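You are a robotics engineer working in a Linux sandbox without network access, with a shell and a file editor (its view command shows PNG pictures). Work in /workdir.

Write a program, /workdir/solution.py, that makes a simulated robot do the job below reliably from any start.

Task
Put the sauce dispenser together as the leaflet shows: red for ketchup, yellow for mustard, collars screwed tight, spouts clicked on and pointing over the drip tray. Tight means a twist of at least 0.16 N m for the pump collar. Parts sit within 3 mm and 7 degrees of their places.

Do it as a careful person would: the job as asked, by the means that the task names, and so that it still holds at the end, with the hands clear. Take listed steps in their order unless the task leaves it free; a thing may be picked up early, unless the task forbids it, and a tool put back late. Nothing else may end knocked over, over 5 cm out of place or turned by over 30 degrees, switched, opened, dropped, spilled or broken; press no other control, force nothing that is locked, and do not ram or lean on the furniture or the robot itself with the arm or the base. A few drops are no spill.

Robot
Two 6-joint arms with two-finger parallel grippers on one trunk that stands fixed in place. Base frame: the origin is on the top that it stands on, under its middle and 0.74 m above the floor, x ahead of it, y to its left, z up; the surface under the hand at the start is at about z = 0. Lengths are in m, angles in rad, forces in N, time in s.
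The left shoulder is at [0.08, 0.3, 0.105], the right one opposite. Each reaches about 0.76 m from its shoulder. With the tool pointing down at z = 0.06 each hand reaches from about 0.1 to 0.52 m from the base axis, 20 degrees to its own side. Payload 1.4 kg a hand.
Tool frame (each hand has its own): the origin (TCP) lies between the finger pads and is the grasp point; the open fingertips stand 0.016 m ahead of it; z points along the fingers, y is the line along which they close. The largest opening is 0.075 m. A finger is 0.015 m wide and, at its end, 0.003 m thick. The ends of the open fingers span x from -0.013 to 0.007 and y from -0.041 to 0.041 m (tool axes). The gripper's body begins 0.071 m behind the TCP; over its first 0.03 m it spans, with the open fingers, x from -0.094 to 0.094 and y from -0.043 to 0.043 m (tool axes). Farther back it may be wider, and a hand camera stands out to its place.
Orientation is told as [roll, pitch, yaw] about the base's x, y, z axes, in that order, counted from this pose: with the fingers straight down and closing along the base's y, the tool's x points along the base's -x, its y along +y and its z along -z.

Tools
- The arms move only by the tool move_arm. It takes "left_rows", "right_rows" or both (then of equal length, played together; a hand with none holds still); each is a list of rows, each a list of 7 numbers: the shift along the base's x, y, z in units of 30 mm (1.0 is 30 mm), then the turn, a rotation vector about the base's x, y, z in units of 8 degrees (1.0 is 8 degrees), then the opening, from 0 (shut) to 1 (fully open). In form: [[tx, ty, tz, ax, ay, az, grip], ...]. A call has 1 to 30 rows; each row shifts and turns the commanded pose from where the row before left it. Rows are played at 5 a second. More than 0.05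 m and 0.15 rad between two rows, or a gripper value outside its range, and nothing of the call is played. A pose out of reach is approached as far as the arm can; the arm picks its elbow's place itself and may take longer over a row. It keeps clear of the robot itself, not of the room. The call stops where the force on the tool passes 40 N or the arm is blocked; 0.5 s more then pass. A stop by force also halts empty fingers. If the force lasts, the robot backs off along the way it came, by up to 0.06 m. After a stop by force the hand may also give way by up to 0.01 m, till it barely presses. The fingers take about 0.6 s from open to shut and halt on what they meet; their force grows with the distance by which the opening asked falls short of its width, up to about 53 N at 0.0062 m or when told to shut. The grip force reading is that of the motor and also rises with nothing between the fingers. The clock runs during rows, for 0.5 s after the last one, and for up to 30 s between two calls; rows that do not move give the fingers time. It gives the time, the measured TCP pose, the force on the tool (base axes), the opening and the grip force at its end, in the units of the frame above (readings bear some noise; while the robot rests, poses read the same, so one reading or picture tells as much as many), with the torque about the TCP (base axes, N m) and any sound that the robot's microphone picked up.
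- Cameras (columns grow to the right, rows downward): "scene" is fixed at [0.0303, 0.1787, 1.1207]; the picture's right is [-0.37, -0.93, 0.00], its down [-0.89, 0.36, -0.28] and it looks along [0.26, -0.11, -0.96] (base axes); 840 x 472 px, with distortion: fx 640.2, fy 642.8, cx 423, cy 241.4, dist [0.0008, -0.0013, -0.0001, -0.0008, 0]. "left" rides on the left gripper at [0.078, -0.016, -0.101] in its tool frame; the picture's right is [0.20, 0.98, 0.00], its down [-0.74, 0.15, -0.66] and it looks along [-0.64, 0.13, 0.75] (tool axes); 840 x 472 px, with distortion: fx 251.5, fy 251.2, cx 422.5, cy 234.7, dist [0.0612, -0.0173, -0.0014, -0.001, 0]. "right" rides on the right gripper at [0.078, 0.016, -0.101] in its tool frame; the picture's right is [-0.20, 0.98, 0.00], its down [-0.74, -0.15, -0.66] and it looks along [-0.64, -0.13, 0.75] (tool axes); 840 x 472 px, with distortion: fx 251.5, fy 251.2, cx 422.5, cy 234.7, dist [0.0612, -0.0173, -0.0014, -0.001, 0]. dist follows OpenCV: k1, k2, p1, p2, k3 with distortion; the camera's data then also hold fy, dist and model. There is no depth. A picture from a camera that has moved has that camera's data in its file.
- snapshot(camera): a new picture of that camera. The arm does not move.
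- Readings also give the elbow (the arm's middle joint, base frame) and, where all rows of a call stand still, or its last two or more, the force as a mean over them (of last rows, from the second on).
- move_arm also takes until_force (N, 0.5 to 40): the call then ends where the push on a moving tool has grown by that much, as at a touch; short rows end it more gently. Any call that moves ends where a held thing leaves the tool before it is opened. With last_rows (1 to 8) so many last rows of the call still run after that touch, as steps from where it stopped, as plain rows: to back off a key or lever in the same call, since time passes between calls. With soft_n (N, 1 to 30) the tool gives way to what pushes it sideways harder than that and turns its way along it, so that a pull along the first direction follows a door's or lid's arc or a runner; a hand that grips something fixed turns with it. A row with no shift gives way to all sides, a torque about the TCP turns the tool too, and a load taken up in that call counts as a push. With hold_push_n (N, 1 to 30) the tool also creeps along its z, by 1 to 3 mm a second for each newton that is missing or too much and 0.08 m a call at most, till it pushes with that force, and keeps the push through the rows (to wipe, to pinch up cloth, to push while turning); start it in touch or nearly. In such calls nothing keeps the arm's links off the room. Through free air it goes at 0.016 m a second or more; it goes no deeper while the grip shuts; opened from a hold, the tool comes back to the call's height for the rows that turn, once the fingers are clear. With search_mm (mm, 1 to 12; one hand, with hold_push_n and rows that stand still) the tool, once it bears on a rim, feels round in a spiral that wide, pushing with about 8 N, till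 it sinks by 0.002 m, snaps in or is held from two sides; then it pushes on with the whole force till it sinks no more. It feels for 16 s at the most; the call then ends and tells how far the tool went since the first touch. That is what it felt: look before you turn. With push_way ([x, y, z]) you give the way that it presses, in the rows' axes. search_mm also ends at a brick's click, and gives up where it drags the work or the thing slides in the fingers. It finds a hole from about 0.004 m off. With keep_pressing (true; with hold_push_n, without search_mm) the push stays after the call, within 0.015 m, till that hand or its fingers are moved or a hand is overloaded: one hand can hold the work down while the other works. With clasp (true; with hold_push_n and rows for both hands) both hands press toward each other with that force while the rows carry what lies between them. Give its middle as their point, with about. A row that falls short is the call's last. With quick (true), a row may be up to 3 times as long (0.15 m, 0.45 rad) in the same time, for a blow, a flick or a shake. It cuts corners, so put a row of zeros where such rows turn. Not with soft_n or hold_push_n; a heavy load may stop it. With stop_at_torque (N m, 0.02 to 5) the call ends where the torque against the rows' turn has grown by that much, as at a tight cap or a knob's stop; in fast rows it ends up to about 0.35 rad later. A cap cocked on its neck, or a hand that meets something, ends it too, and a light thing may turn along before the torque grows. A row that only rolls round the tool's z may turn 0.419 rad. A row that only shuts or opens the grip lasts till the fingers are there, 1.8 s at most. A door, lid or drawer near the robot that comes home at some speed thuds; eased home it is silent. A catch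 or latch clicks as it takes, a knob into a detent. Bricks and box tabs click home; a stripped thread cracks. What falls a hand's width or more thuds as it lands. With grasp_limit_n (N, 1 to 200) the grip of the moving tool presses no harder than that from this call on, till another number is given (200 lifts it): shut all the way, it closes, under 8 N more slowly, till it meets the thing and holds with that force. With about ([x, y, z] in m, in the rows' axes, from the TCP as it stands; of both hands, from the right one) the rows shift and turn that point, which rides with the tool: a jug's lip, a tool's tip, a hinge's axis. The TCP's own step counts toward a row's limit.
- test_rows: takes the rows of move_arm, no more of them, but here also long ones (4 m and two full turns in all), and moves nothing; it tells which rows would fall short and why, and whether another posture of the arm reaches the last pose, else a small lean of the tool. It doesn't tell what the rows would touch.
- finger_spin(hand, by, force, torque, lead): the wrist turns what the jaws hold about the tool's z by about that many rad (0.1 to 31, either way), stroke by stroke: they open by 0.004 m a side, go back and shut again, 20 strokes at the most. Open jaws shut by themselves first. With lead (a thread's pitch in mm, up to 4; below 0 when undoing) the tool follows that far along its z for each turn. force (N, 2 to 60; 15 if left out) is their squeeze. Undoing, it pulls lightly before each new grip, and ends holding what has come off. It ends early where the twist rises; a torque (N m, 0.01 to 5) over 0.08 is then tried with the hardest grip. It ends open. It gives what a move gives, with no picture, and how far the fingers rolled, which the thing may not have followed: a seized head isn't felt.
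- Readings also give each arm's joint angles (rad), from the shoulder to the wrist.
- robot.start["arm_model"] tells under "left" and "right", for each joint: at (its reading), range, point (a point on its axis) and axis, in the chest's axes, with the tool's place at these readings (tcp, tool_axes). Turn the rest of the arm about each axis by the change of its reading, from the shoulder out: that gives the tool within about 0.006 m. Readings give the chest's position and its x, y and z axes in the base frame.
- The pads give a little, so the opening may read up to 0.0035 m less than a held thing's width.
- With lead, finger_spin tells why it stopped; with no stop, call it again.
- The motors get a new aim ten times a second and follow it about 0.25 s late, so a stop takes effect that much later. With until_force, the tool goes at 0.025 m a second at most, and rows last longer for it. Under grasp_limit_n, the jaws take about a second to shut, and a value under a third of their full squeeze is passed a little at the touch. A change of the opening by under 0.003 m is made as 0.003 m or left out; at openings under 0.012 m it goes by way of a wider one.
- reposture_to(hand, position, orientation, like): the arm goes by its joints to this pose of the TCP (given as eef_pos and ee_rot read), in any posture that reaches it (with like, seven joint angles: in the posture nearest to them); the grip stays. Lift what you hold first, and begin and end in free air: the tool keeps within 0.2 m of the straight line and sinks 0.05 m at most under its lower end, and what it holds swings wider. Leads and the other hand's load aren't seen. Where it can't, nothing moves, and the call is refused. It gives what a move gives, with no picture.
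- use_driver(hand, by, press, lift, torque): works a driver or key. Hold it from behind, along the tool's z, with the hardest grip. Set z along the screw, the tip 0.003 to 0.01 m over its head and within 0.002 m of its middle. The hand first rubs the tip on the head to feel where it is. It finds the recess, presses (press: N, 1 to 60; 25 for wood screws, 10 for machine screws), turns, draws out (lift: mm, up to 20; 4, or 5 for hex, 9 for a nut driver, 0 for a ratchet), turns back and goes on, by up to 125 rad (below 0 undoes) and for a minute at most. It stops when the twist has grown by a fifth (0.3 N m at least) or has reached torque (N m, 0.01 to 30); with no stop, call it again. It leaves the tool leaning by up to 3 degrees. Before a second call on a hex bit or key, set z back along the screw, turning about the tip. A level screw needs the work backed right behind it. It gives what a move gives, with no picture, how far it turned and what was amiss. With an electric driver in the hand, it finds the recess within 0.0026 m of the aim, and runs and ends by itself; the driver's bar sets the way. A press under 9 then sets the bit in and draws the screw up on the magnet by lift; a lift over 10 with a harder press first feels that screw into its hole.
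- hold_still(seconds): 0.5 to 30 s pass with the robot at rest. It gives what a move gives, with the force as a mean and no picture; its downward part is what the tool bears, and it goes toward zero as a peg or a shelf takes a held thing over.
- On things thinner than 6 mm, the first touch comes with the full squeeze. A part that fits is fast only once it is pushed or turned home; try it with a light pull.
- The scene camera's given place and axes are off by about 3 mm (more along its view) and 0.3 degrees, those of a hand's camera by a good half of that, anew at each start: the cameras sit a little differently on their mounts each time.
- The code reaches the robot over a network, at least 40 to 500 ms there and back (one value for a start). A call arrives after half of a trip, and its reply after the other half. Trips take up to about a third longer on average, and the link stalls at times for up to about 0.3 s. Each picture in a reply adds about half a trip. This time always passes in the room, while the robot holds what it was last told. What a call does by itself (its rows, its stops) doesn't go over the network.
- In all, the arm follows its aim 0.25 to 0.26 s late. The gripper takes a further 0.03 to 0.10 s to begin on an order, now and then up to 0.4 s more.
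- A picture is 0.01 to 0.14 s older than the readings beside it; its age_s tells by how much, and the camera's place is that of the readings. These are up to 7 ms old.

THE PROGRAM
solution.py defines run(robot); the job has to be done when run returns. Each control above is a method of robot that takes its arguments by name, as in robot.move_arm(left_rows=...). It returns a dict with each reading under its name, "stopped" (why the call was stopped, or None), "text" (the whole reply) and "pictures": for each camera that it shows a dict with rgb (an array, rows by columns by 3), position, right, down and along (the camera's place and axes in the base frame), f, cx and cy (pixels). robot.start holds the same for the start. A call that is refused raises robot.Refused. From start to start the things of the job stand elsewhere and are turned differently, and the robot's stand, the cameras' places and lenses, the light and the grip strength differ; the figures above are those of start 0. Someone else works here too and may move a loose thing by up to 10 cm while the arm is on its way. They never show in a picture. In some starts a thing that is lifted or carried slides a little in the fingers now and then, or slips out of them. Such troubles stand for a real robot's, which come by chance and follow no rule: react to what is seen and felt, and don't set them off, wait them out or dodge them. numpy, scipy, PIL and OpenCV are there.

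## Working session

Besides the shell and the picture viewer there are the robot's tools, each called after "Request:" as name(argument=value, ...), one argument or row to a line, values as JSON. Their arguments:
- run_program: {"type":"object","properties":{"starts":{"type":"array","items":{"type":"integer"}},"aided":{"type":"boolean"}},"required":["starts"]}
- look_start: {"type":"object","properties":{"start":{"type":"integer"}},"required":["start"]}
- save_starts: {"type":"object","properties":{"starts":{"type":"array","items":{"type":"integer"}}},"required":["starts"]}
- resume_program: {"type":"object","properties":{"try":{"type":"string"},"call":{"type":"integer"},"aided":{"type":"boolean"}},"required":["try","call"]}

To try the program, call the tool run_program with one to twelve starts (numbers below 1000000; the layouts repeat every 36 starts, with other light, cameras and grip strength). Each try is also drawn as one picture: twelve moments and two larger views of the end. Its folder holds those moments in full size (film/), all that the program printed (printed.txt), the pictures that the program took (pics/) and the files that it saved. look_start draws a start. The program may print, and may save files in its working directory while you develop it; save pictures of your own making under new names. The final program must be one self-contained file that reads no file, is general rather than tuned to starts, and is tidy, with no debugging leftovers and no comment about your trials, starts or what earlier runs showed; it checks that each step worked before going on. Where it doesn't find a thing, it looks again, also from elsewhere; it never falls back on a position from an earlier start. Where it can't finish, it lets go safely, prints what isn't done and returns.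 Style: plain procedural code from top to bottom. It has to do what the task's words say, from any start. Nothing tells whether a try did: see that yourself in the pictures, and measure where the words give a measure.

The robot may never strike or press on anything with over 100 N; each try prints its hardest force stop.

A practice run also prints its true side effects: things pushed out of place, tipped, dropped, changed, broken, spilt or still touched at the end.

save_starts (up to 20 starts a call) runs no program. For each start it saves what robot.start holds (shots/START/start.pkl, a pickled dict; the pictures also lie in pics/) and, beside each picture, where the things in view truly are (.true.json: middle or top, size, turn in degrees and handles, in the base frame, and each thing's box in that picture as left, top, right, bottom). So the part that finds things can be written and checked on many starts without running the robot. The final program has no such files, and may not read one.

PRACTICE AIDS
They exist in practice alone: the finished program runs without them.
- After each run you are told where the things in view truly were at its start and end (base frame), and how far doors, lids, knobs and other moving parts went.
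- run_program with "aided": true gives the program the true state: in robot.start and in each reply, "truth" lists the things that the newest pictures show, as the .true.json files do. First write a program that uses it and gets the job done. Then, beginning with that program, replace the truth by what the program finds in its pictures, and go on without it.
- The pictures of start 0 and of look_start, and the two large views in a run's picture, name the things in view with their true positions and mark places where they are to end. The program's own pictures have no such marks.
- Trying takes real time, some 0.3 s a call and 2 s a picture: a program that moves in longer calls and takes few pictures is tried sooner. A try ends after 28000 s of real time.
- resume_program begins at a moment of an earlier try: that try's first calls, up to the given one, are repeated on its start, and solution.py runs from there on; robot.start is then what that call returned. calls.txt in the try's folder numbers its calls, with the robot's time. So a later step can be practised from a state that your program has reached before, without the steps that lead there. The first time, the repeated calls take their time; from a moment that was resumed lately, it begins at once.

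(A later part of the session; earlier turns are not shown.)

```bash
cd /workdir && cat src/j_handle.py
```

```text
# ---------------------------------------------------------------- picking up and setting down

class Setback(Exception):
    """Something didn't go as planned; the step is taken up again."""


def need(condition, trouble):
    if not condition:
        raise Setback(trouble)


def go_to(hand, tool):
    """Travels to a tool pose. What pictures told of the arm's error doesn't hold there."""
    S.slack[hand] = np.eye(4)
    take_readings(S.reply)
    need(travel(hand, joints_for(hand, tool)), "no free way for the arm")


def add_slack(view, correction):
    """Corrects where the picture's camera, and with it the hand, is believed to be."""
    hand = view.camera
    S.slack[hand], view.T = correction @ S.slack[hand], correction @ view.T
    if S.held[hand]:
        S.held[hand].T = correction @ S.held[hand].T


def see_loose(hand, thing):
    """Finds the thing in the hand's picture. Gives how far from its supposed place it is."""
    view, before = look(hand), thing.T
    if before[2, 3] > 3 * MM or leaning(before) > 1 * DEG:
        score = match = fit_near(view, thing, before, before, [3, 3, 3, 2, 2, 2 if thing.kind in HEADINGS else 0.01])
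    else:
        mask_known([view], thing)
        thing.T = climb([view], thing, before)
        match = fit_standing(view, thing, 1.5)
        score = evidence([view], thing, thing.T)[0]
        add_slack(view, shift(z=-thing.T[2, 3]))
        thing.T = shift(z=-thing.T[2, 3]) @ thing.T
    log("  loose", thing.kind, round(score, 2), round(match, 2), difference(thing.T, before)[:3] / MM, "err", terr(thing))  #DEV
    mark("loose", view)  #DEV
    if match < 0.3 or (score < 0.2 and match < 0.7):
        S.ghosts.append((thing.kind, before[:3, 3]))
        lose(thing)
        update_map([look("scene"), view])
        raise Setback(f"the {thing.kind} is no longer where it was")
    return norm(thing.T[:3, 3] - before[:3, 3])


def holding(hand):
    return S.opening[hand] > max(PARTS[S.held[hand].kind].width - 5 * MM, 0.8 * MM)


def fit_held(view):
    """The pose near the believed one that lays the held part best over the picture, and how well it does."""
    thing, tool = S.held[view.camera], tool_now(view.camera)
    believed, doubt, fits = thing.T, [1.5, 0.7, 1.5, 0.5, 2, 0.5], []
    for drop in (0, 3, 6, 10):
        thing.T = shift(z=-drop * MM) @ believed
        motion, match = refit(view, [thing], tool, doubt, np.zeros(6), 0 if drop else 0.5)
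        fits.append((motion @ thing.T, match - (0.04 if drop else 0)))
    thing.T = believed
    return max(fits, key=lambda fit: fit[1])


def check_held(view, just_lifted=False):
    """Measures how the part sits in the fingers. Later on, it counts as slid only if that fits the picture clearly better."""
    thing, tool = S.held[view.camera], tool_now(view.camera)
    need(holding(view.camera), f"the {thing.kind} slipped out of the fingers")
    before = refine(view, [thing], tool, [0.3] * 6, reaches=(2, 2))[1]
    for gain in (-1 if just_lifted else 0.1, 0.04, 0.04):
        T, match = fit_held(view)
        D.held = f"held {before:.2f} {match:.2f} {difference(T @ inv(thing.in_hand), tool) / [MM, MM, MM, DEG, DEG, DEG]}" if gain != 0.04 else D.held  #DEV
        if match < before + gain:
            break
        log("    slid?", round(before, 2), round(match, 2), difference(T, thing.T) / [MM, MM, MM, DEG, DEG, DEG]) if gain > 0 else mark("held", view)  #DEV
        thing.T, thing.in_hand, before = T, inv(tool) @ T, match
    need(before > 0.3, f"the {thing.kind} doesn't sit in the fingers as it should")


def pick(plan):
    """Takes the thing and lifts it. Its frame is then the one that it is to have at the plan's goal."""
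    hand, thing, how = plan.hand, plan.thing, PARTS[plan.thing.kind]
    hold, S.plan = inv(thing.T) @ plan.take, plan
    log("PICK", thing.kind, hand, round(plan.cost, 2), "tilt", round(np.arccos(-plan.take[2, 2]) / DEG), round(np.arccos(-plan.put[2, 2]) / DEG), "at", thing.T[:2, 3], "to", plan.goal[:3, 3])  #DEV
    park(OTHER[hand])
    set_grip(hand, open_for(thing.kind))
    go_to(hand, plan.take @ shift(z=-BACK_OFF))
    need(see_loose(hand, thing) < 20 * MM, f"the {thing.kind} has been moved")
    settle(hand, thing.T @ hold @ shift(z=-BACK_OFF), 4 * MM)
    need(glide(hand, thing.T @ hold @ shift(z=-3 * MM)), f"the hand can't get to the {thing.kind}")
    need(see_loose(hand, thing) < 10 * MM, f"the {thing.kind} has been moved")
    settle(hand, thing.T @ hold)
    log("  miss", difference(thing.T @ hold, tool_now(hand))[:3] / MM)  #DEV
    need(norm(difference(thing.T @ hold, tool_now(hand))[:3]) < 4 * MM, f"the hand can't get to the {thing.kind}")
    set_grip(hand, 0, how.force)
    in_hand = inv(tool_now(hand)) @ thing.T
    thing.in_hand = shift(y=-apply(in_hand, hold[:3, 3])[1]) @ in_hand
    thing.state, S.held[hand] = "held", thing
    need(holding(hand) and S.opening[hand] < how.width + 4 * MM, f"the fingers missed the {thing.kind}")
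    glide(hand, shift(z=LIFT) @ tool_now(hand))
    need(holding(hand), f"the {thing.kind} slipped out of the fingers")
    if thing.kind != "ball":
        check_held(look(hand), just_lifted=True)
    log("  lifted", round(S.opening[hand] / MM, 1), D.held, "err", terr(thing))  #DEV
    thing.in_hand = thing.in_hand @ hold @ inv(plan.put) @ plan.goal
    take_readings(S.reply)


def sink(hand, done, steps=10):
    """Lets the hand down by the shoulder alone, a little at a time. True once done(), False if it meets something."""
    resync(hand)
    command, lever, stalls = S.q[hand] + DROOP, -jacobian(hand, np.zeros(3))[2, 1], 0
    for _ in range(steps):
        if done() or stalls == 2:
            break
        before = tool_now(hand)[2, 3]
        command[1] = S.q[hand][1] + DROOP[1] + FRICTION[1] + 0.011 + 0.008 * stalls
        moved = send(hand, [command] * 2) and before - tool_now(hand)[2, 3] > lever * (0.003 + 0.003 * stalls)
        stalls = 0 if moved else stalls + 1 if S.synced[hand] else 2
        D.sunk.append(round(float(tool_now(hand)[2, 3] / MM), 1))  #DEV
    reached = done()
    relax(hand)
    return reached


def back_off(hand):
    away = tool_now(hand) @ shift(z=-BACK_OFF)
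    return glide(hand, away) or glide(hand, shift(z=BACK_OFF) @ tool_now(hand))


def let_go(hand):
    thing = S.held[hand]
    set_grip(hand, open_for(thing.kind))
    thing.state, S.held[hand] = "loose", None
    back_off(hand)


def set_down(hand, spot):
    thing = S.held[hand]
    go_to(hand, shift(z=LIFT) @ spot @ inv(thing.in_hand))
    need(holding(hand), f"the {thing.kind} slipped out of the fingers")
    over = shift(z=7 * MM) @ spot @ inv(thing.in_hand)
    glide(hand, over)
    settle(hand, over, 2 * MM)
    D.sunk = []  #DEV
    sink(hand, lambda: thing.T[2, 3] < -8 * MM)
    log("  set down", D.sunk, thing.T[:3, 3])  #DEV
    let_go(hand)
    thing.T = shift(*thing.T[:2, 3]) @ turn("z", heading(thing.T))


def put_aside(hand):
    """Sets what the hand holds down on the table, as it is held."""
    thing = S.held[hand]
    glide(hand, shift(z=LIFT) @ tool_now(hand))
    ways = [(*ways_to_hold(hand, thing, spot, LIFT, inv(thing.in_hand)[None]), spot) for spot in free_spots(thing)]
    need(ways, f"no room to set the {thing.kind} down")
    cost, tool, spot = min(ways, key=lambda way: way[0][0])
    need(np.isfinite(cost[0]), f"no room to set the {thing.kind} down")
    thing.in_hand = inv(tool[0]) @ spot
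    set_down(hand, spot)


# ---------------------------------------------------------------- fitting a part

def seat_of(kind, place):
    return PLACES[place] @ shift(z=PARTS[kind].seat)


def fitted(kind, place):
    return next((t for t in S.things if t.state == "fitted" and t.kind == kind and t.place == place), None)


def past_held(view):
    """The picture without the pixels at and near what its hand holds."""
    thing, mask = S.held[view.camera], view.robot.astype(np.uint8)
    for pixels in silhouettes(view, thing.kind, thing.T) if thing else []:
        paint(mask, pixels)
    return SimpleNamespace(**{**vars(view), "robot": cv2.dilate(mask, np.ones((5, 5))) > 0})


def take_bearings(hand, place, but=None):
    """Looks, and corrects the hand's believed pose by the dispenser in the picture."""
    view = look(hand)
    frame = S.dispenser.T @ PLACES[place] @ shift(z=0.1 * (place != "front"))
    undo = inv(S.slack[hand])
    add_slack(view, undo)
    marks = [S.dispenser] + [t for t in S.things if t.state == "fitted" and t.kind in ("barrel", "collar") and t is not but]
    motion, match = refit(past_held(view), marks, frame, [4, 4, 3, 0.5, 0.5, 0.7], difference(undo @ frame, frame))
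    add_slack(view, inv(motion))
    D.bear = f"bear {match:.2f} {difference(motion @ frame, frame) / [MM, MM, MM, DEG, DEG, DEG]}"  #DEV
    if match < 0.45:
        mark("nobearing", view)  #DEV
        log(D.bear)  #DEV
        S.slack[hand] = np.eye(4)
        lose(S.dispenser)
        raise Setback("the dispenser is no longer where it was")
    return view


def find_mouth(view, kind, place):
    """The pose in which a part just meets its place: over the barrel's bore, or over the top of the rod."""
    mouth = S.dispenser.T @ PLACES[place] @ shift(z=PARTS[kind].entry)
    if kind in ("collar", "spout"):
        plunger, upright = fitted("plunger", place), S.dispenser.T @ seat_of("plunger", place)
        fit_near(view, plunger, upright, upright, [0.6, 0.6, 0.3, 1.5, 1.5, 0.01], 0.4)
        mouth[:2, 3] = apply(plunger.T, POINTS["plunger"].max(0) * [0, 0, 1])[:2]
        log("  rod", (mouth[:2, 3] - upright[:2, 3]) / MM)  #DEV
    return mouth


def sinking_slope(hand):
    """The way that the held part's foot takes when the shoulder alone moves, for each unit of height."""
    arc = jacobian(hand, S.held[hand].in_hand[:3, 3])[:3, 1]
    return arc / arc[2]


def line_up(hand, place, goal):
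    """Brings the held part to a little over the goal, from where the shoulder alone will take it there."""
    thing = S.held[hand]
    tilt, spin = {"tray": (0.06, 0.09), "spout": (0.015, 0.03)}.get(thing.kind, (0.015, 0.003))
    within = np.clip(0.35 * PARTS[thing.kind].capture, 0.45 * MM, 1 * MM)

    def state():
        slope, weights = sinking_slope(hand), np.diag([1, 1, 0.2, tilt, tilt, spin])
        weights[:2, 2] = -slope[:2]
        over = shift(*slope * 4.5 * MM) @ goal
        error = weights @ difference(over, thing.T)
        return over, weights, max(norm(error[:2]) / within, norm(error[2:]) / (0.9 * MM))

    trims = 0  #DEV
    for looks in range(8):
        view = take_bearings(hand, place)
        if thing.kind not in SHINY:
            check_held(view)
        if state()[2] < 1 + 0.1 * looks:
            break
        for _ in range(4):
            over, weights, miss = state()
            if miss < 0.9:
                break
            trims += 1  #DEV
            if norm(over[:3, 3] - thing.T[:3, 3]) > 8 * MM:
                glide(hand, over @ inv(thing.in_hand))
            else:
                trim(hand, over @ inv(thing.in_hand), thing.in_hand[:3, 3], weights)
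    mark("hover", view)  #DEV
    log("  lined", looks, trims, round(state()[2], 1), D.bear, D.held, "rel", rel_err(thing))  #DEV
    need(holding(hand), f"the {thing.kind} slipped out of the fingers")
    need(state()[2] < 4, f"the {thing.kind} can't be lined up")


def enter(hand, place):
    """Feels the held part into its place. Each miss narrows down how wrong the pictures are, and so the next aim."""
    thing = S.held[hand]
    how, random = PARTS[thing.kind], np.random.default_rng(0)
    go_to(hand, S.dispenser.T @ PLACES[place] @ shift(z=approach_height(thing.kind)) @ inv(thing.in_hand))
    view = take_bearings(hand, place)
    mouth = find_mouth(view, thing.kind, place)
    ray = (mouth[:3, 3] - view.T[:3, 3]) / norm(mouth[:3, 3] - view.T[:3, 3])
    errors = (0.7 * random.standard_t(4, (1500, 3)) + 1.3 * random.standard_t(4, (1500, 1)) * ray) * MM
    odds, aim = np.ones(len(errors)), np.zeros(3)
    for _ in range(9):
        if thing.kind != "ball":
            check_held(view)
        mark("high", view)  #DEV
        log("  high", D.bear, D.held, "rel", rel_err(thing), "aim", aim / MM)  #DEV
        if thing.kind == "collar":
            settle(hand, shift(z=thing.T[2, 3] - mouth[2, 3]) @ mouth @ inv(thing.in_hand), 3 * MM)
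        glide(hand, shift(*aim) @ mouth @ shift(z=9 * MM) @ inv(thing.in_hand))
        line_up(hand, place, shift(*aim) @ mouth)
        if thing.kind in ("tray", "ball"):
            return aim
        D.sunk = []  #DEV
        above, slope = thing.T[:3, 3] - mouth[:3, 3], sinking_slope(hand)
        entered = sink(hand, lambda: thing.T[2, 3] < mouth[2, 3] + aim[2] - 6.5 * MM)
        met = above + slope * (thing.T[2, 3] - mouth[2, 3] - above[2])
        log("  sunk", entered, D.sunk, (thing.T[:3, 3] - mouth[:3, 3]) / MM, met / MM)  #DEV
        if entered:
            return aim * [1, 1, 0]
        true = met + errors
        odds *= (0.1 + ramp(norm(true[:, :2], axis=1) / how.capture, 0.6, 1.2)) / (1 + ((true[:, 2] + 0.7 * MM) / (1.5 * MM)) ** 2) ** 2
        chances = (norm(errors[:300, None, :2] - errors[:, :2], axis=2) < how.capture) @ odds
        aim = -np.r_[errors[chances.argmax(), :2], odds @ errors[:, 2] / odds.sum()]
        glide(hand, shift(z=16 * MM) @ tool_now(hand))
        view = take_bearings(hand, place)
    raise Setback(f"the {thing.kind} won't go into its place")


def lower(hand, goal):
    """Lowers the held part to the goal in short steps. Gives how far above it the part is stopped."""
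    thing = S.held[hand]
    for _ in range(12):
        height = thing.T[2, 3] - goal[2, 3]
        step = min(height, 12 * MM)
        if height < 1.5 * MM:
            break
        glide(hand, shift(z=height - step) @ goal @ inv(thing.in_hand), 5 * MM)
        if thing.T[2, 3] - goal[2, 3] > height - 0.3 * step:
            break
    log("  lowered", (thing.T[:3, 3] - goal[:3, 3]) / MM, S.reply[hand + "_force"])  #DEV
    return thing.T[2, 3] - goal[2, 3]


def push_command(hand, point, force):
    """The change of the joint commands that makes a point of the tool push down with the force."""
    return -force * jacobian(hand, point)[2] / STIFFNESS


def rub_in(hand):
    """Lets the tray down, loosens the grip so that it can lie flat, and rubs it round till it has dropped into its recess."""
    tray = S.held[hand]
    D.sunk = []  #DEV
    sink(hand, lambda: tray.T[2, 3] < PARTS["tray"].seat - 2 * MM)
    log("  sunk", D.sunk, tray.T[2, 3] / MM, rel_err(tray))  #DEV
    set_grip(hand, 0, 4)
    size, angle = np.sin(np.linspace(0, np.pi, 56)), np.arange(56) * 2 * np.pi / 8
    middle = shift(*tray.T[:3, 3])
    moves = shift(5 * MM * size * np.cos(angle), 5 * MM * size * np.sin(angle), -2 * MM) @ middle @ turn("z", 1.5 * DEG * size * np.sin(0.4 * angle))
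    resync(hand)
    send(hand, leading(hand, joints_for(hand, moves @ inv(middle) @ tool_now(hand))) + push_command(hand, np.zeros(3), 2))
    log("  rubbed", (tray.T[:3, 3] - middle[:3, 3]) / MM, S.reply[hand + "_force"])  #DEV
    relax(hand)


def click_on(hand):
    """Presses the spout down, harder and harder, till it clicks."""
    foot, snaps = S.held[hand].in_hand[:3, 3], S.snaps
    for force in (3, 6, 9, 12, 15, 18, 21, 25, 29):
        down = np.linalg.solve(jacobian(hand, foot), [0, 0, -3 * MM, 0, 0, 0])
        resync(hand)
        send(hand, [S.q[hand] + DROOP + push_command(hand, foot, force) + down + (abs(down) > 0.002) * np.sign(down) * FRICTION] * 2)
        log("  press", force, S.reply[hand + "_force"], round(S.held[hand].T[2, 3] / MM, 1))  #DEV
        if S.snaps > snaps:
            break
    relax(hand)
    need(S.snaps > snaps, "the spout doesn't click on")


def check_seated(hand, thing, place):
    """Looks whether the part that was let go is in its place."""
    view = take_bearings(hand, place)
    seat = S.dispenser.T @ seat_of(thing.kind, place)
    if thing.kind in SHINY:
        barrel = fitted("barrel", place)
        match = refine(view, [barrel], barrel.T, [0.5] * 6, reaches=(2, 2))[1]
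        log("  mouth", round(match, 2), D.bear)  #DEV
        mark("seated", view)  #DEV
        need(match > 0.4, f"the {thing.kind} didn't drop into the barrel")
        return
    start = shift(z=10 * MM) @ seat if thing.kind == "collar" else seat
    thing.T = start
    match = fit_near(view, thing, start, start, [1.5, 1.5, 3, 2, 2, 2 if thing.kind in HEADINGS else 0.01])
    off = difference(thing.T, seat)
    log("  seated", round(match, 2), off / [MM, MM, MM, DEG, DEG, DEG], D.bear, brief(truth_of(thing)))  #DEV
    mark("seated", view)  #DEV
    rise = (apply(thing.T, POINTS[thing.kind]) - apply(seat, POINTS[thing.kind]))[:, 2].max()
    need(match > 0.4 and norm(off[:2]) < 4 * MM and rise < (20 if thing.kind == "collar" else 4) * MM, f"the {thing.kind} isn't in its place")


def fit(hand, place):
    thing = S.held[hand]
    how = PARTS[thing.kind]
    aim = enter(hand, place)
    if thing.kind == "tray":
        rub_in(hand)
    else:
        need(lower(hand, shift(*aim) @ S.dispenser.T @ PLACES[place] @ shift(z=how.release)) < 8 * MM, f"the {thing.kind} jams")
    if thing.kind == "spout":
        click_on(hand)
    let_go(hand)
    if thing.kind in SHINY:
        thing.T = S.dispenser.T @ seat_of(thing.kind, place)
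    check_seated(hand, thing, place)
    if thing.kind != "collar":
        thing.T = S.dispenser.T @ seat_of(thing.kind, place)
    thing.state, thing.place, thing.seat = "fitted", place, inv(S.dispenser.T) @ thing.T


# ---------------------------------------------------------------- screwing a collar down

SCREW_OPENING, PITCH = 68 * MM, 3 * MM


def plan_strokes(collar, place):
    """The hand, the hold and the angles about the neck that give a long stroke."""
    angles, best = np.arange(-360, 360, 5) * DEG, None
    low, high = (S.dispenser.T @ seat_of("collar", place) @ shift(z=z) @ turn("z", angles[:72]) for z in (0, 11 * MM))
    for hand in SIDE:
        for hold in PARTS["collar"].holds:
            cost = np.max([strain(hand, tools, SCREW_OPENING, collar) for tools in (low @ hold, high @ hold)], axis=0)
            cost = np.tile(cost, 2)
            for count in (25, 21, 17, 13, 9, 6):
                worst = np.lib.stride_tricks.sliding_window_view(cost, count).max(1)
                total = worst.min() + 25 / count + 0.5 * np.arccos(-hold[2, 2]) ** 2
                if np.isfinite(total) and (best is None or total < best.cost):
                    best = SimpleNamespace(cost=total, hand=hand, hold=hold, angles=angles[worst.argmin():][:count])
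    need(best, "no hand can turn the collar")
    return best


def is_tight(hand, hold):
    """Twists the collar with a firm grip and about 0.5 N m. True if it doesn't give way."""
    set_grip(hand, 0, 35)
    for _ in range(4):
        before = tool_now(hand)
        neck = shift(*(before @ inv(hold))[:3, 3])
        resync(hand)
        if not send(hand, leading(hand, joints_for(hand, neck @ turn("z", [-0.065]) @ inv(neck) @ before))):
            break
        gave, twist = -difference(tool_now(hand), before)[5], S.reply[hand + "_torque"][2]
        log("  twist", round(gave, 3), twist)  #DEV
        if gave < 0.008 and twist > 0.42:
            return True
        if gave > 0.045:
            break
    return False


def screw_down(place):
    """Turns the collar clockwise in strokes. The light grip is a clutch: it slips rather than strip the thread."""
    collar = fitted("collar", place)
    plan = plan_strokes(collar, place)
    hand, angles = plan.hand, plan.angles
    log("SCREW", hand, round(np.arccos(-plan.hold[2, 2]) / DEG), angles[[0, -1]] / DEG, round(plan.cost, 2))  #DEV
    seat = S.dispenser.T @ seat_of("collar", place)

    def upright():
        return shift(z=max(collar.T[2, 3] - seat[2, 3], 0)) @ seat

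    def tools(angles):
        return upright() @ turn("z", angles) @ plan.hold

    def measure():
        view = take_bearings(hand, place, collar)
        match = fit_near(view, collar, upright(), upright(), [0.5, 0.5, 2, 1, 1, 0.01])
        collar.seat = inv(S.dispenser.T) @ collar.T
        mark("screw", view)  #DEV
        log("  collar", round(match, 2), round((collar.T[2, 3] - seat[2, 3]) / MM, 1), D.bear[:9], brief(truth_of(collar)))  #DEV
        need(match > 0.35, "the collar can't be seen on its neck")
        return collar.T[2, 3] - seat[2, 3]

    park(OTHER[hand])
    set_grip(hand, SCREW_OPENING)
    half = len(angles) // 2
    go_to(hand, tools(angles[half]) @ shift(z=-BACK_OFF))
    measure()
    need(glide(hand, tools(angles[half])), "the hand can't get to the collar")
    back, smooth, tight = angles[half:], True, False
    for stroke in range(int(2000 * DEG / np.ptp(angles))):
        follow(hand, joints_for(hand, tools(back[1::2])))
        if stroke % 3 == 0:
            settle(hand, tools(angles[-1]), 3 * MM)
            measure()
        settle(hand, tools(angles[-1]), 1.5 * MM)
        set_grip(hand, 0, 12)
        need(abs(S.opening[hand] - PARTS["collar"].width) < 5 * MM, "the fingers missed the collar")
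        if not smooth or collar.T[2, 3] - seat[2, 3] < 2.5 * MM:
            tight = is_tight(hand, plan.hold)
            if tight:
                break
            set_grip(hand, 0, 12)
        resync(hand)
        smooth = send(hand, leading(hand, joints_for(hand, tools(angles[-2::-1]))) + push_command(hand, np.zeros(3), 3))
        smooth = smooth and S.reply[hand + "_torque"][2] < 0.2
        log("  stroke", round(S.reply[hand + "_grasp_force"], 1), S.reply[hand + "_torque"], S.reply[hand + "_force"])  #DEV
        relax(hand)
        set_grip(hand, SCREW_OPENING)
        collar.T, back = shift(z=-PITCH * np.ptp(angles) / (2 * np.pi)) @ collar.T, angles
    relax(hand)
    set_grip(hand, SCREW_OPENING)
    follow(hand, joints_for(hand, tools(angles[-2:half - 1:-1] if tight else angles[1:half + 1])))
    back_off(hand)
    need(tight and measure() < 4 * MM, "the collar isn't screwed down tight")
    collar.T, collar.seat = seat, seat_of("collar", place)
```

```bash
cd /workdir && cat dev.py build.py ed.py st.sh lv.sh && cat cp.py | head -60 && ls && ls runs | tail -12
```

```text
# ================================================================ DEV
import sys as _sys, pickle as _pickle, copy as _copy, time as _time, traceback as _tb, os as _os
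np.set_printoptions(precision=3, suppress=True, linewidth=200)
D = SimpleNamespace(held='', bear='', sunk=[], points=[], cands=[], found=lambda t, f: log('  found', t.kind, t.colour, np.round(sorted([x[0] for x in f])[::-1][:4], 2), t.T[:2, 3], 'err', terr(t)), calls=[], truth={}, out=None, views=[], n=0, t0=_time.process_time())
KIND = {'sauce dispenser': 'dispenser', 'drip tray': 'tray', 'pump barrel': 'barrel', 'valve ball': 'ball', 'pump spring': 'spring',
        'pump plunger': 'plunger', 'pump collar': 'collar', 'pump spout': 'spout', 'ball rest': 'rest'}


def log(*a):
    print(f"[{D.n} {getattr(S, 'reply', {}).get('time', 0):.0f}s]", *a, file=D.out or _sys.stdout, flush=True)


class Rec:
    def __init__(self, robot):
        self.r, self.start, self.Refused = robot, robot.start, robot.Refused
        D.calls.append(('start', {}, robot.start))
        D.truth = robot.start.get('truth')

    def __getattr__(self, name):
        def call(**kw):
            try:
                r = getattr(self.r, name)(**kw)
            except self.Refused as e:
                log('REFUSED', name, e); D.calls.append((name, kw, str(e)))
                raise
            D.n += 1
            std = ('time', 'left_', 'right_', 'chest', 'left joints', 'right joints', 'truth')
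            note = ' | '.join(l for l in r['text'].split('\n') if not l.startswith(std))
            if name != 'snapshot' and (note or r['stopped']):
                log('  NOTE', name, r['stopped'], note[:400])
            if r.get('truth') and name == 'snapshot':
                D.truth = r['truth']
            slim = dict(r)
            if r.get('pictures'):
                slim['pictures'] = {c: {k: (v if k != 'rgb' else D.n) for k, v in p.items()} for c, p in r['pictures'].items()}
            D.calls.append((name, kw, slim))
            return r
        return call


def true_things(truth=None):
    out = []
    for t in truth or D.truth or []:
        if t['name'] in KIND:
            k = KIND[t['name']]
            T = shift(*t['centre'][:2], t['foot_top_z'][0]) @ turn('z', t['yaw'] * DEG)
            out.append((k, T @ shift(y=0.035) if k == 'spout' else T, t))
    return out


def truth_of(thing):
    c = [(norm(np.array(t['centre']) - middle_of(thing)), T, t) for k, T, t in true_things() if k == thing.kind]
    return min(c, key=lambda x: x[0])[2] if c else None


def brief(t):
    return t and (t['name'], t['centre'], t['yaw'], t['tilt'], t['foot_top_z'])


def mark(tag, view):
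    """Keeps the program's belief at a picture, for drawing it later."""
    D.views.append(dict(tag=tag, n=view.n, camera=view.camera, T=view.T.copy(), f=view.f, centre=view.centre, dist=view.dist,
                        things=_copy.deepcopy(S.things), q=dict(S.q), opening=dict(S.opening), calibration=dict(S.calibration),
                        robot=np.packbits(view.robot), truth=D.truth, grip=dict(S.grip), held={h: bool(t) for h, t in S.held.items()},
                        extra={k: _copy.deepcopy(getattr(S, k)) for k in ('scene_error', 'slack')}))


def terr(thing):
    t = truth_of(thing)
    if not t:
        return None
    e = (middle_of(thing) - t['centre']) / MM
    if thing.kind in HEADINGS:
        period = 360 if thing.kind in ('spout', 'dispenser') else 180
        e = np.r_[e, (heading(thing.T) / DEG - t['yaw'] + period / 2) % period - period / 2]
    return e.round(1)


def rel_err(thing):
    e, d = terr(thing), terr(S.dispenser)
    return None if e is None or d is None else ((e[:3] - d[:3]).round(1), truth_of(thing)['tilt'])


def checkpoint(steps):
    state = {k: v for k, v in vars(S).items() if k not in ('robot', 'reply')}
    state['room'] = np.packbits(S.room == 0)
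    D.points.append((D.n, list(steps), _copy.deepcopy(state)))
    dump()


def dump():
    _pickle.dump(dict(calls=D.calls, views=D.views, points=D.points, first=getattr(D, 'first', None)), open('log.pkl', 'wb'))


_run = run


def run(robot):
    D.out = open('dbg.txt', 'w')
    robot = Rec(robot)
    try:
        if RESUME:
            resumed(robot, *RESUME)
        else:
            _run(robot)
    except Exception:
        log(_tb.format_exc())
        print(_tb.format_exc()[-600:])
    log('cpu', round(_time.process_time() - D.t0), 'rss', __import__('resource').getrusage(0).ru_maxrss // 1000)
    dump()


def resume(robot, run, n):
    """Takes up the state that an earlier try had at its checkpoint at call n."""
    lg = _pickle.load(open(f'/workdir/runs/{run}/log.pkl', 'rb'))
    D.first = lg.get('first') or lg['calls'][0][2]
    _, steps, state = [p for p in lg['points'] if p[0] == n][0]
    S.failed = []
    vars(S).update(state)
    set_room(np.unpackbits(state['room']).reshape(MAP_SIZE) > 0)
    D.n, S.robot = n, robot
    take_readings(robot.start)
    return steps


def resumed(robot, run, n, then=None):
    steps = resume(robot, run, n)
    if then:
        return globals()[then](steps)
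    while steps and carry_out(*steps[0]):
        steps.pop(0)
        checkpoint(steps)
    for hand in SIDE:
        park(hand)
    print('left', steps)
"""build.py final | dev [RUN CALL [function in exp.py]]"""
import sys,glob
def source(dev,resume=None):
    s=''.join(open(f).read() for f in sorted(glob.glob('/workdir/src/*.py')))
    if not dev: return ''.join(l for l in s.splitlines(True) if '#DEV' not in l)
    return s+open('/workdir/dev.py').read()+f'\nRESUME = {resume!r}\n'+(open('/workdir/exp.py').read() if resume and len(resume)>2 else '')
if __name__=='__main__':
    a=sys.argv[2:]
    s=source(sys.argv[1]=='dev',(a[0],int(a[1]),*a[2:]) if a else None); compile(s,'solution.py','exec')
    open('/workdir/solution.py','w').write(s); print(len(s.splitlines()),'lines')
def sub(f,a,b,n=1):
    import glob
    f=glob.glob('/workdir/src/'+f+'*')[0] if not f.endswith('.py') else '/workdir/'+f
    s=open(f).read(); assert s.count(a)==n,(f,a,s.count(a)); open(f,'w').write(s.replace(a,b))
def cut(f,a,b,new):
    """Replaces from a up to (not including) b; b None: to the end."""
    import glob
    f=glob.glob('/workdir/src/'+f+'*')[0] if not f.endswith('.py') else '/workdir/'+f
    s=open(f).read(); assert s.count(a)==1,(f,a,s.count(a)); i=s.index(a); j=len(s) if b is None else s.index(b,i+1)
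    open(f,'w').write(s[:i]+new+s[j:])
#!/bin/bash
# st.sh RUNPREFIX : one line per start
for d in runs/$1_*; do
  echo "$(basename $d) $(tail -n1 $d/dbg.txt | cut -c1-40) done $(grep -c DONE $d/dbg.txt) | $(grep 'SETBACK\|Error' $d/dbg.txt | sed -E 's/^\[([0-9]+) [0-9]+s\] SETBACK (the )?/\1 /' | cut -c1-42 | head -${2:-8} | tr '\n' ';')"
done
#!/bin/bash
# lv.sh RUN FROM TO [exclude pattern]
awk -v a=$2 -v b=$3 '{n=substr($1,2)+0; if(n>=a&&n<=b) print}' runs/$1/dbg.txt | grep -v "${4:-  found}" | sed -E 's/array//g; s/ +/ /g; s/pump //' | cut -c1-190
from show import *
def at(run,n=None,upto=None):
    """State at checkpoint n (last if None), with readings of call upto."""
    lg=logof(run); pts=lg['points']; p=pts[-1] if n is None else [p for p in pts if p[0]==n][0]
    vars(S).update(p[2]); set_room(np.unpackbits(p[2]['room']).reshape(MAP_SIZE)>0)
    calls=[c for c in lg['calls'] if isinstance(c[2],dict)]
    n0=first_n(run); take_readings([c for c in calls[:(upto or p[0])-n0+1] if 'left_ee_rot' in c[2]][-1][2]); S.robot=None
    return lg,p[1]
def first_n(run):
    lg=logof(run); calls=[c for c in lg['calls'] if isinstance(c[2],dict)]
    for i,c in enumerate(calls):
        if c[0]=='snapshot': return list(c[2]['pictures'].values())[0]['rgb']-i
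def roomimg(sc=4):
    h=(S.room==0).sum(2); im=cv2.applyColorMap((h*7).astype(np.uint8),cv2.COLORMAP_JET)[:,:,::-1].copy(); im[h==0]=255
    im=cv2.resize(im[::-1,::-1],None,fx=sc,fy=sc,interpolation=0)
    px=lambda p:(int((0.9-p[1])/CELL*sc-sc/2),int((1.0-p[0])/CELL*sc-sc/2))
    for t in S.things:
        cv2.polylines(im,[cv2.convexHull(np.array([px(p) for p in apply(t.T,POINTS[t.kind])]))],True,(0,0,0),1)
    for hd in SIDE:
        c,r=arm_balls(hd,S.q[hd],hand_balls(hd,S.opening[hd]))
        for a,b in zip(c,r): cv2.circle(im,px(a),int(b/CELL*sc),(255,0,255),1)
    return im
def trace(run,hand,a,b):
    lg=logof(run); calls=[c for c in lg['calls'] if isinstance(c[2],dict)]; n0=first_n(run); q0=None
    for n in range(a,b+1):
        c=calls[n-n0]
        if hand+'_ee_rot' not in c[2]: print(n,c[0]); continue
        q=solve_joints(hand,read_pose(c[2],hand))
        print(n,c[0][:4],((q-q0)*1e3).round(0) if q0 is not None else q,np.round(np.multiply(c[2][hand+'_eef_pos'],1e3),1),c[2][hand+'_force'],c[2][hand+'_torque'],c[2]['stopped'] or ''); q0=q
an.py
ba.py
ba2.py
ba3.py
build.py
cal1.pkl
cal2.pkl
cal3.pkl
cal4.pkl
calib.py
cm.py
cp.py
crop.py
dev.py
ed.py
errm.py
exp.py
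exp1.py
exp_old.py
hv.py
hx.py
hx2.py
jl.py
lg.py
lv.sh
maps.py
mont.py
off.py
old
picks.pkl
pics
pl.py
rel.py
runs
shots
show.py
solution.py
src
st.sh
start0
sv.py
t.py
t1.py
t2.py
tr.py
v
why.py
018_start21
019_start21
019_start4
020_start21
021_start1
021_start10
021_start2
021_start21
021_start5
021_start6
021_start8
021_start9
```

```bash
cd /workdir && cat show.py t2.py rel.py hv.py sv.py why.py | head -230; ./st.sh 021
```

```text
"""show.py RUN [-s scale] [-c cols] [-z x0,y0,x1,y1] [-r] idx...   (no idx: list)"""
import sys,pickle,glob,argparse
import build
from lg import sheet
exec(compile(build.source(True),'sol','exec'))
def logof(run): return pickle.load(open(f'/workdir/runs/{run}/log.pkl','rb'))
import functools,os
@functools.lru_cache(None)
def files_of(run):
    fs=sorted((f for f in glob.glob(f'/workdir/runs/{run}/pics/*.png') if int(os.path.basename(f).split('_')[0])>0),key=lambda f:int(os.path.basename(f).split('_')[0]))
    ns=[p['rgb'] for c in logof(run)['calls'][1:] if isinstance(c[2],dict) for p in (c[2].get('pictures') or {}).values()]
    return dict(zip(ns[::-1],fs[::-1]))
def rgb_of(run,n,cam): return cv2.imread(files_of(run)[n] if n else f'/workdir/runs/{run}/pics/000_{cam}.png')[:,:,::-1].copy()
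class RS:
    def __init__(s,start): s.start=start
def restore(run,lg,m):
    begin(RS(lg.get('first') or lg['calls'][0][2]))
    S.missing=[]; D.truth=m['truth']
    S.things,S.q,S.opening,S.calibration=m['things'],dict(m['q']),m['opening'],m['calibration']
    vars(S).update(m.get('extra',{}))
    S.dispenser=next((t for t in S.things if t.kind=='dispenser'),None)
    rgb=rgb_of(run,m['n'],m['camera'])
    v=SimpleNamespace(camera=m['camera'],T=m['T'],f=m['f'],centre=m['centre'],dist=m['dist'],rgb=rgb,tones=None,n=m['n'],image=cv2.GaussianBlur(rgb.astype(np.float32),(0,0),.6))
    v.q=S.q.get(m['camera']); v.robot=np.unpackbits(m['robot']).reshape(rgb.shape[:2])>0 if 'robot' in m else robot_mask(v)
    return v
def overlay(v,sc=1,robot=True,dots=True,gain=1.0):
    im=cv2.resize(np.clip(v.rgb*gain,0,255).astype(np.uint8),None,fx=sc,fy=sc,interpolation=cv2.INTER_CUBIC)
    if robot:
        cs,_=cv2.findContours(cv2.resize(v.robot.astype(np.uint8),None,fx=sc,fy=sc,interpolation=0),cv2.RETR_LIST,cv2.CHAIN_APPROX_NONE); cv2.drawContours(im,cs,-1,(255,0,255),1)
    for t in S.things if dots else []:
        e=edge_terms(v,t,t.T[:3,3],2)
        if e:
            for u in e.pixels: cv2.circle(im,tuple(np.round((u+.5)*sc-.5).astype(int)),0 if sc<2.5 else 1,(0,255,0) if t.state!='held' else (0,255,255),-1)
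    return im
def crop(run,n,kind,size=520,gain=1.3,dots=True,k=1.1,v=None,t=None):
    if v is None:
        lg=logof(run); m=[m for m in lg['views'] if m['n']==n][-1]; v=restore(run,lg,m)
    if t is None: t=min((t for t in S.things if t.kind==kind),key=lambda t:norm(middle_of(t)-apply(v.T,np.array([0,0,.13]))))
    p=middle_of(t); d=(p-v.T[:3,3])@v.T[:3,2]; u=project(v,p); sc=size/2/(RADIUS[t.kind]/d*v.f[0]*k)
    im=cv2.warpAffine(np.clip(v.rgb*float(gain),0,255).astype(np.uint8),np.array([[sc,0,size/2-sc*u[0]],[0,sc,size/2-sc*u[1]]]),(size,size),flags=cv2.INTER_CUBIC)
    for t in S.things if dots else []:
        e=edge_terms(v,t,t.T[:3,3],2)
        for w in e.pixels if e else []: cv2.circle(im,tuple(np.round((w-u)*sc+size/2).astype(int)),1,(0,255,0),-1)
    return im
if __name__=='__main__':
    ap=argparse.ArgumentParser();ap.add_argument('run');ap.add_argument('idx',nargs='*',type=int);ap.add_argument('-s',type=float,default=1);ap.add_argument('-c',type=int,default=2)
    ap.add_argument('-z');ap.add_argument('-r',action='store_true');ap.add_argument('-p',action='store_true');ap.add_argument('-g',type=float,default=1.0);a=ap.parse_args()
    lg=logof(a.run)
    if not a.idx: print(' '.join(f"{m['n']}:{m['tag']}" for m in lg['views'])); sys.exit()
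    ims=[];labels=[]
    for n in a.idx:
        m=[m for m in lg['views'] if m['n']==n][-1]
        im=overlay(restore(a.run,lg,m),a.s,a.r,not a.p,a.g)
        if a.z: x0,y0,x1,y1=[int(int(x)*a.s) for x in a.z.split(',')]; im=im[y0:y1,x0:x1]
        ims.append(im);labels.append(f"{n} {m['tag']}")
    sheet(ims,'/workdir/v/a.png',a.c,1,labels)
"""Plan feasibility for all layouts, from the true places."""
from off import *
D.out=open('/dev/null','w')
for s in [int(a) for a in sys.argv[1:]] or range(36):
    vs,tr=load(s); S.things=[]; S.missing=[]
    for k,T,x in true_things():
        t=new_thing(k,None); t.T=T; S.things.append(t)
        if k=='dispenser': S.dispenser=t
    if not any(t.kind=='dispenser' for t in S.things): print(s,'no dispenser'); continue
    for h in SIDE: S.q[h]=TUCKED+[.9*SIDE[h],0,0,0,0,0]
    out=[]
    for kind in PARTS:
        for t in [t for t in S.things if t.kind==kind]:
            take=options(t,t.T); res=[]
            for place in (['front'] if kind=='tray' else ['red','yellow']):
                goal=S.dispenser.T@PLACES[place]@shift(z=PARTS[kind].release)
                put=options(t,goal,approach_height(kind)-PARTS[kind].release)
                res.append((cheapest(t,take,put,goal).cost,min(put[h][0].min() for h in SIDE)))
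            tk=min(take[h][0].min() for h in SIDE); res=np.array(res)
            if tk>4 or res[:,1].max()>4: out.append(f"{kind}@{t.T[0,3]:.2f},{t.T[1,3]:.2f} take {tk:.1f} put {res[:,1].max():.1f}")
            elif res[:,0].min()>7: out.append('d:'+kind[:3])
        S.things=[t for t in S.things if t.kind!=kind]
    print(s,*out,sep='; ',flush=True)
print(clearance('left',S.q['left'][None],.075))
import sys,re,glob,numpy as np
R={}
for f in sorted(glob.glob(f'runs/{sys.argv[1]}_*/dbg.txt')):
    kind=None; first=False; s=f.split('start')[1].split('/')[0]
    for l in open(f):
        m=re.search(r'PICK (\w+) (\w+) \S+ tilt (\d+) (\d+)',l)
        if m: kind=m[1]; cur=dict(s=s,hand=m[2][0],tilt=m[4],rel=None,sunk='',trims=0); R.setdefault(kind,[]).append(cur)
        m=re.search(r'lined (\d+) (\d+) .* rel \(array\(\[(.*?)\]\), (\d+)',l)
        if m:
            cur['trims']+=int(m[2])
            if cur['rel'] is None: cur['rel']=m[3].replace(' ','')+('/%s'%m[4] if kind!='ball' and int(m[4])>2 else '')
        m=re.search(r'sunk (True|False)',l)
        if m: cur['sunk']+=m[1][0]
for k,v in R.items(): print(k.upper(),*[f"{c['s']}{c['hand']}{c['tilt']}:{c['rel']} {c['sunk']}{c['trims']}" for c in v if c['rel']],sep=' | ')
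"""Collects the picks of some runs, with the true in-hand place."""
from cp import *
import copy
D.out=open('/dev/null','w')
def picks(runs):
  out=[]
  for run in runs:
    lg=logof(run); V=lg['views']; calls=[c for c in lg['calls'] if isinstance(c[2],dict)]; n0=first_n(run)
    for i,m in enumerate(V):
        if m['tag'] not in('held','lifted') or V[i-1]['tag']!='loose' or i+1>=len(V): continue
        hand=m['camera']; nxt=[x for x in V[i+1:i+3] if x['tag']=='high']
        if not nxt: continue
        vl=restore(run,lg,V[i-1]); k=[j for j,t in enumerate(m['things']) if t.state=='held'][0]; th=m['things'][k]
        lo=min((t for t in S.things if t.kind==th.kind),key=lambda t:norm(t.T[:2,3]-th.T[:2,3]))
        g=[c for c in calls[V[i-1]['n']-n0:m['n']-n0] if 'grasp_limit_n' in c[1]][-1]
        tool=tool_at(hand,solve_joints(hand,read_pose(g[2],hand))); nom=inv(tool)@lo.T
        c=np.array([0,0,.019]) if th.kind=='tray' else np.array([0,0,{'barrel':.091,'spring':.032,'plunger':.068,'collar':.034,'spout':.014,'ball':.0095}[th.kind]])
        y=apply(nom,c)[1]; nom=shift(y=(np.sign(y)*.023 if th.kind=='tray' and abs(y)<.04 else 0 if th.kind!='tray' else y)-y)@nom
        vh=restore(run,lg,nxt[0]); S.held[hand]=t=[t for t in S.things if t.state=='held'][0]
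        marks=[S.dispenser]+[x for x in S.things if x.state=='fitted' and x.kind in('barrel','collar')]
        mo,ma=refit(past_held(vh),marks,S.dispenser.T@shift(z=.05),[4,4,3,.5,.5,.7],np.zeros(6))
        toolh=inv(mo)@vh.T@inv(nudged(S.mount[hand],S.calibration[hand][9:]))
        d=terr(S.dispenser); p=np.array(truth_of(t)['centre']); dc=np.array(truth_of(S.dispenser)['centre'])
        p=middle_of(S.dispenser)+apply(turn('z',d[3]*DEG*0),p-dc)
        true=apply(inv(toolh),p)
        v=restore(run,lg,m); toolv=v.T@inv(nudged(S.mount[hand],S.calibration[hand][9:])); t=[t for t in S.things if t.state=='held'][0]
        v.tones=None
        out.append(SimpleNamespace(run=run,n=m['n'],hand=hand,v=v,things=S.things,t=t,tool=toolv,nom=nom,true=true,cam=apply(inv(toolv),v.T[:3,3]),tilt=np.arccos(-toolv[2,2])/DEG))
  return out
CENTRE={'tray':11,'barrel':48.5,'spring':20,'plunger':40,'collar':20,'ball':9.5}
def err(p,ih):
    c=np.array([0,0,CENTRE[p.t.kind]])*MM if p.t.kind!='spout' else np.array([0,-.035,.015])
    e=apply(ih,c)-p.true; ray=p.true-p.cam; ray/=norm(ray); a=np.cross([0,1,0],ray); a/=norm(a)
    return np.array([e@ray,e@a,e@np.cross(ray,a)])/MM
if __name__=='__main__':
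    P=picks(sys.argv[1:]); pickle.dump(P,open('picks.pkl','wb'))
from cp import *
D.out=open('/dev/null','w'); D.found=lambda t,f:0
def survey_of(run):
    lg=logof(run); V=[m for m in lg['views'] if m['tag']=='survey']
    allt={}
    for m in [m for m in lg['views'] if m['tag']=='scene'][:2]:
        for t in m['truth']: allt[(t['name'],tuple(np.round(t['centre'],2)))]=t
    for t in lg['calls'][0][2]['truth']: allt.setdefault((t['name'],tuple(np.round(t['centre'],2))),t)
    vs=[restore(run,lg,m) for m in V]; D.truth=list(allt.values())
    return vs,terr(S.dispenser)[:3]*MM*[1,1,0]
from cp import *
D.out=open('/dev/null','w')
def why(t,T=None,top=3,holds=None,opening=None):
    how=PARTS[t.kind]; T=t.T if T is None else T; holds=how.holds if holds is None else holds
    for hand in SIDE:
        tools=(T@how.alike[:,None]@holds).reshape(-1,4,4); op=opening or open_for(t.kind)
        q=joints_for(hand,tools); room=joint_room(q); ok=room>0.035
        if not ok.any(): print(hand,'no reach',room.max().round(3)); continue
        tools,q=tools[ok],q[ok]; g=clearance(hand,q,op,t,at_work=True)
        g2=np.array([np.where(joint_room(qq)>.035,clearance(hand,np.nan_to_num(qq),o,t,at_work=True),-1) for qq,o in ((joints_for(hand,shift(z=LIFT)@tools),how.width),(joints_for(hand,tools@shift(z=-BACK_OFF)),op))])
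        for i in np.argsort(-np.minimum(g,g2.min(0)))[:top]:
            c,r=arm_balls(hand,q[i],hand_balls(hand,op)); c,r=c[2:],r[2:]
            gs={'table':(c[:,2]-r)}
            for u in S.things:
                if u is not t: gs[u.kind+str(np.round(u.T[:2,3],2))]=distance_to(u.kind,apply(inv(u.T),c))-r
            th,S.things=S.things,[]; gs['room']=gap_to_things(c,r); S.things=th
            w=sorted(gs,key=lambda k:gs[k].min())[:2]
            print(hand,'tilt',round(np.arccos(-tools[i,2,2])/DEG),'q',q[i].round(1),'gap',(g[i]/MM).round(),(g2[:,i]/MM).round(),[(k,int(gs[k].argmin()+2-ARM_BALL_COUNT),round(gs[k].min()/MM)) for k in w])
if __name__=='__main__':
    at(sys.argv[1],int(sys.argv[2]) if sys.argv[2]!='-' else None)
    for t in loose(sys.argv[3]): print(t.T[:2,3]); why(t)
    cv2.imwrite('v/a.png',roomimg()[:,:,::-1])
021_start1 [217 331s] cpu 26 rss 418 done 4 | 166 ball is no longer where it was;172 ball is no longer where it was;180 ball is no longer where it was;191 ball is no longer where it was;208 ball is no longer where it was;216 ball is no longer where it was;
021_start10 [1033 1432s] cpu 45 rss 418 done 12 | 379 spring won't go into its place;1001 collar can't be seen on its neck;1004 collar can't be seen on its neck;1021 fingers missed the collar;1026 collar can't be seen on its neck;1029 collar can't be seen on its neck;1032 collar can't be seen on its neck;
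021_start2 [118 179s] cpu 21 rss 419 done 0 | 38 tray is no longer where it was;42 tray has been moved;46 tray has been moved;53 tray has been moved;67 no free way for the arm;    raise LinAlgError("SVD did not converg;numpy.linalg.LinAlgError: SVD did not conv;
021_start21 [1173 1249s] cpu 54 rss 466 done 10 | 329 spring won't go into its place;510 spring won't go into its place;687 spring won't go into its place;862 spring won't go into its place;1104 collar can't be seen on its neck;1118 fingers missed the collar;1131 fingers missed the collar;1144 fingers missed the collar;
021_start5 [203 262s] cpu 24 rss 419 done 4 | 197 no hand can reach the ball;198 no hand can reach the ball;199 no hand can reach the ball;200 no hand can reach the ball;201 no hand can reach the ball;202 no hand can reach the ball;
021_start6 [325 387s] cpu 27 rss 418 done 4 | 42 tray slipped out of the fingers;165 hand can't get to the ball;181 fingers missed the ball;241 ball can't be lined up;319 ball is no longer where it was;320 no hand can reach the ball;321 no hand can reach the ball;322 no hand can reach the ball;
021_start8 [1173 1550s] cpu 53 rss 418 done 13 | 138 barrel has been moved;335 no free way for the arm;516 plunger can't be lined up;550 hand can't get to the plunger;570 hand can't get to the plunger;633 plunger can't be lined up;666 hand can't get to the plunger;1088 hand can't get to the spout;
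021_start9 [235 470s] cpu 25 rss 418 done 2 | 36 tray has been moved;40 tray has been moved;162 barrel slipped out of the fingers;176 barrel is no longer where it was;191 barrel is nowhere to be seen;202 barrel is no longer where it was;218 barrel is nowhere to be seen;234 barrel is nowhere to be seen;
```

```bash
cd /workdir && grep -l "search_mm" *.py old/* runs/*/calls.txt 2>/dev/null; grep -h "search_mm" runs/*/calls.txt | head -8 | cut -c1-250; grep -h -i "felt\|spiral\|sank" runs/*/dbg.txt runs/*/printed.txt 2>/dev/null | head -20 | cut -c1-300; python3 rel.py 021
```

```text
old/exp_015.py
[573 623s]   NOTE move_arm stopped in row 5 (left hand): it sank and bears again, or is held from two sides; the commanded pose is now the measured one the left tool went since the first touch: [-0.0005, -0.0022, -0.0219] | stopped in row 5 (left hand): it sank and bears again, or is held from two s
[605 682s]   NOTE move_arm stopped in row 5 (left hand): it sank and bears again, or is held from two sides; the commanded pose is now the measured one the left tool went since the first touch: [0.0008, 0.0031, -0.0227] | stopped in row 5 (left hand): it sank and bears again, or is held from two sid
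[723 802s]   NOTE move_arm stopped in row 5 (left hand): it sank and bears again, or is held from two sides; the commanded pose is now the measured one the left tool went since the first touch: [0.0025, -0.0045, -0.031] | stopped in row 5 (left hand): it sank and bears again, or is held from two sid
[751 828s]   NOTE move_arm stopped in row 5 (left hand): it sank and bears again, or is held from two sides; the commanded pose is now the measured one the left tool went since the first touch: [0.0015, -0.0007, -0.0296] | stopped in row 5 (left hand): it sank and bears again, or is held from two si
TRAY | 1l12:0.6,-0.5,0.2/3 11 | 10l0:2.4,-1.,-0.8 2 | 21l0:-0.,-1.3,-5.9 5 | 5l12:-1.,-0.7,2.1 20 | 6l24:-0.2,-0.4,0.7 4 | 8l24:0.8,0.,0.2 6 | 9l0:1.3,1.1,-10.4 32
BARREL | 1r24:-0.3,-0.6,0.5 T3 | 1l35:-0.9,-0.1,0.5 T2 | 10r24:-1.4,0.4,0.4 T12 | 10l24:-1.2,0.5,1. T3 | 21l24:0.5,-0.3,-1.1 T4 | 21r24:-0.5,0.1,0.1 T4 | 5l24:0.,0.2,-0.3 T6 | 5r24:0.4,0.3,-0.2 FT9 | 6l24:0.2,0.1,1.3 T2 | 6l24:-0.3,0.7,0.1 T2 | 8r35:-0.4,-0.3,0.7 FFT5 | 8l24:0.,-0.9,-0.9 T2 | 9l24:0.4,0.,0.2 T4
BALL | 1r24:-1.6,-1.9,1.4 1 | 10r24:-1.5,0.6,1.4 5 | 10r24:-3.1,-2.7,3. 3 | 21r35:-1.2,-3.5,0.2 2 | 21r24:-0.,-1.,0.3 0 | 5r35:-2.,-2.2,-0.4 1 | 6r24:-3.1,-4.,1.4 32 | 6r35:-0.2,-0.7,1.3 32 | 8r24:-2.4,-0.8,1.7 1 | 8r24:-2.2,-3.4,2.4 2
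SPRING | 10l24:0.5,-2.5,-0.2 FFFFFFFFF62 | 10l24:1.5,-2.7,-0.3 FFT22 | 10r45:-2.,-1.6,2. FFFT24 | 21l24:1.6,-2.7,-2. FFFFFFFFF42 | 21l24:1.6,-5.7,-2.2 FFFFFFFFF58 | 21l12:2.8,-0.9,-1.4 FFFFFFFFF48 | 21l35:6.2,-3.4,-1.9 FFFFFFFFF47 | 21l35:0.8,-1.4,0.1 T6 | 21l24:1.8,-1.4,-1./3 FT12 | 8l24:2.,-2.6,-3.5/4 FFFFT32 | 8r35:2.,2.7,-1.7 FFFFT16
PLUNGER | 10r35:-0.6,-1.5,0.8 T4 | 10l24:-0.5,1.7,1.8 T4 | 21r35:-0.2,-0.7,0.6 FT30 | 21l24:-1.2,0.1,2.7 T3 | 8r35:0.6,-1.3,0.2 T2 | 8l24:0.6,2.,2.7/10 32 | 8l24:2.,3.4,0.8/10 32 | 8l45:-0.5,2.1,0./7 T32
COLLAR | 10r35:0.8,0.,0.1 T1 | 10l24:1.3,2.3,4.4/9 FFFFT81 | 21l24:1.2,0.7,-0.7 T3 | 8r35:0.3,0.7,0.2 T3 | 8l24:0.1,0.1,-0.3 T9
SPOUT
```

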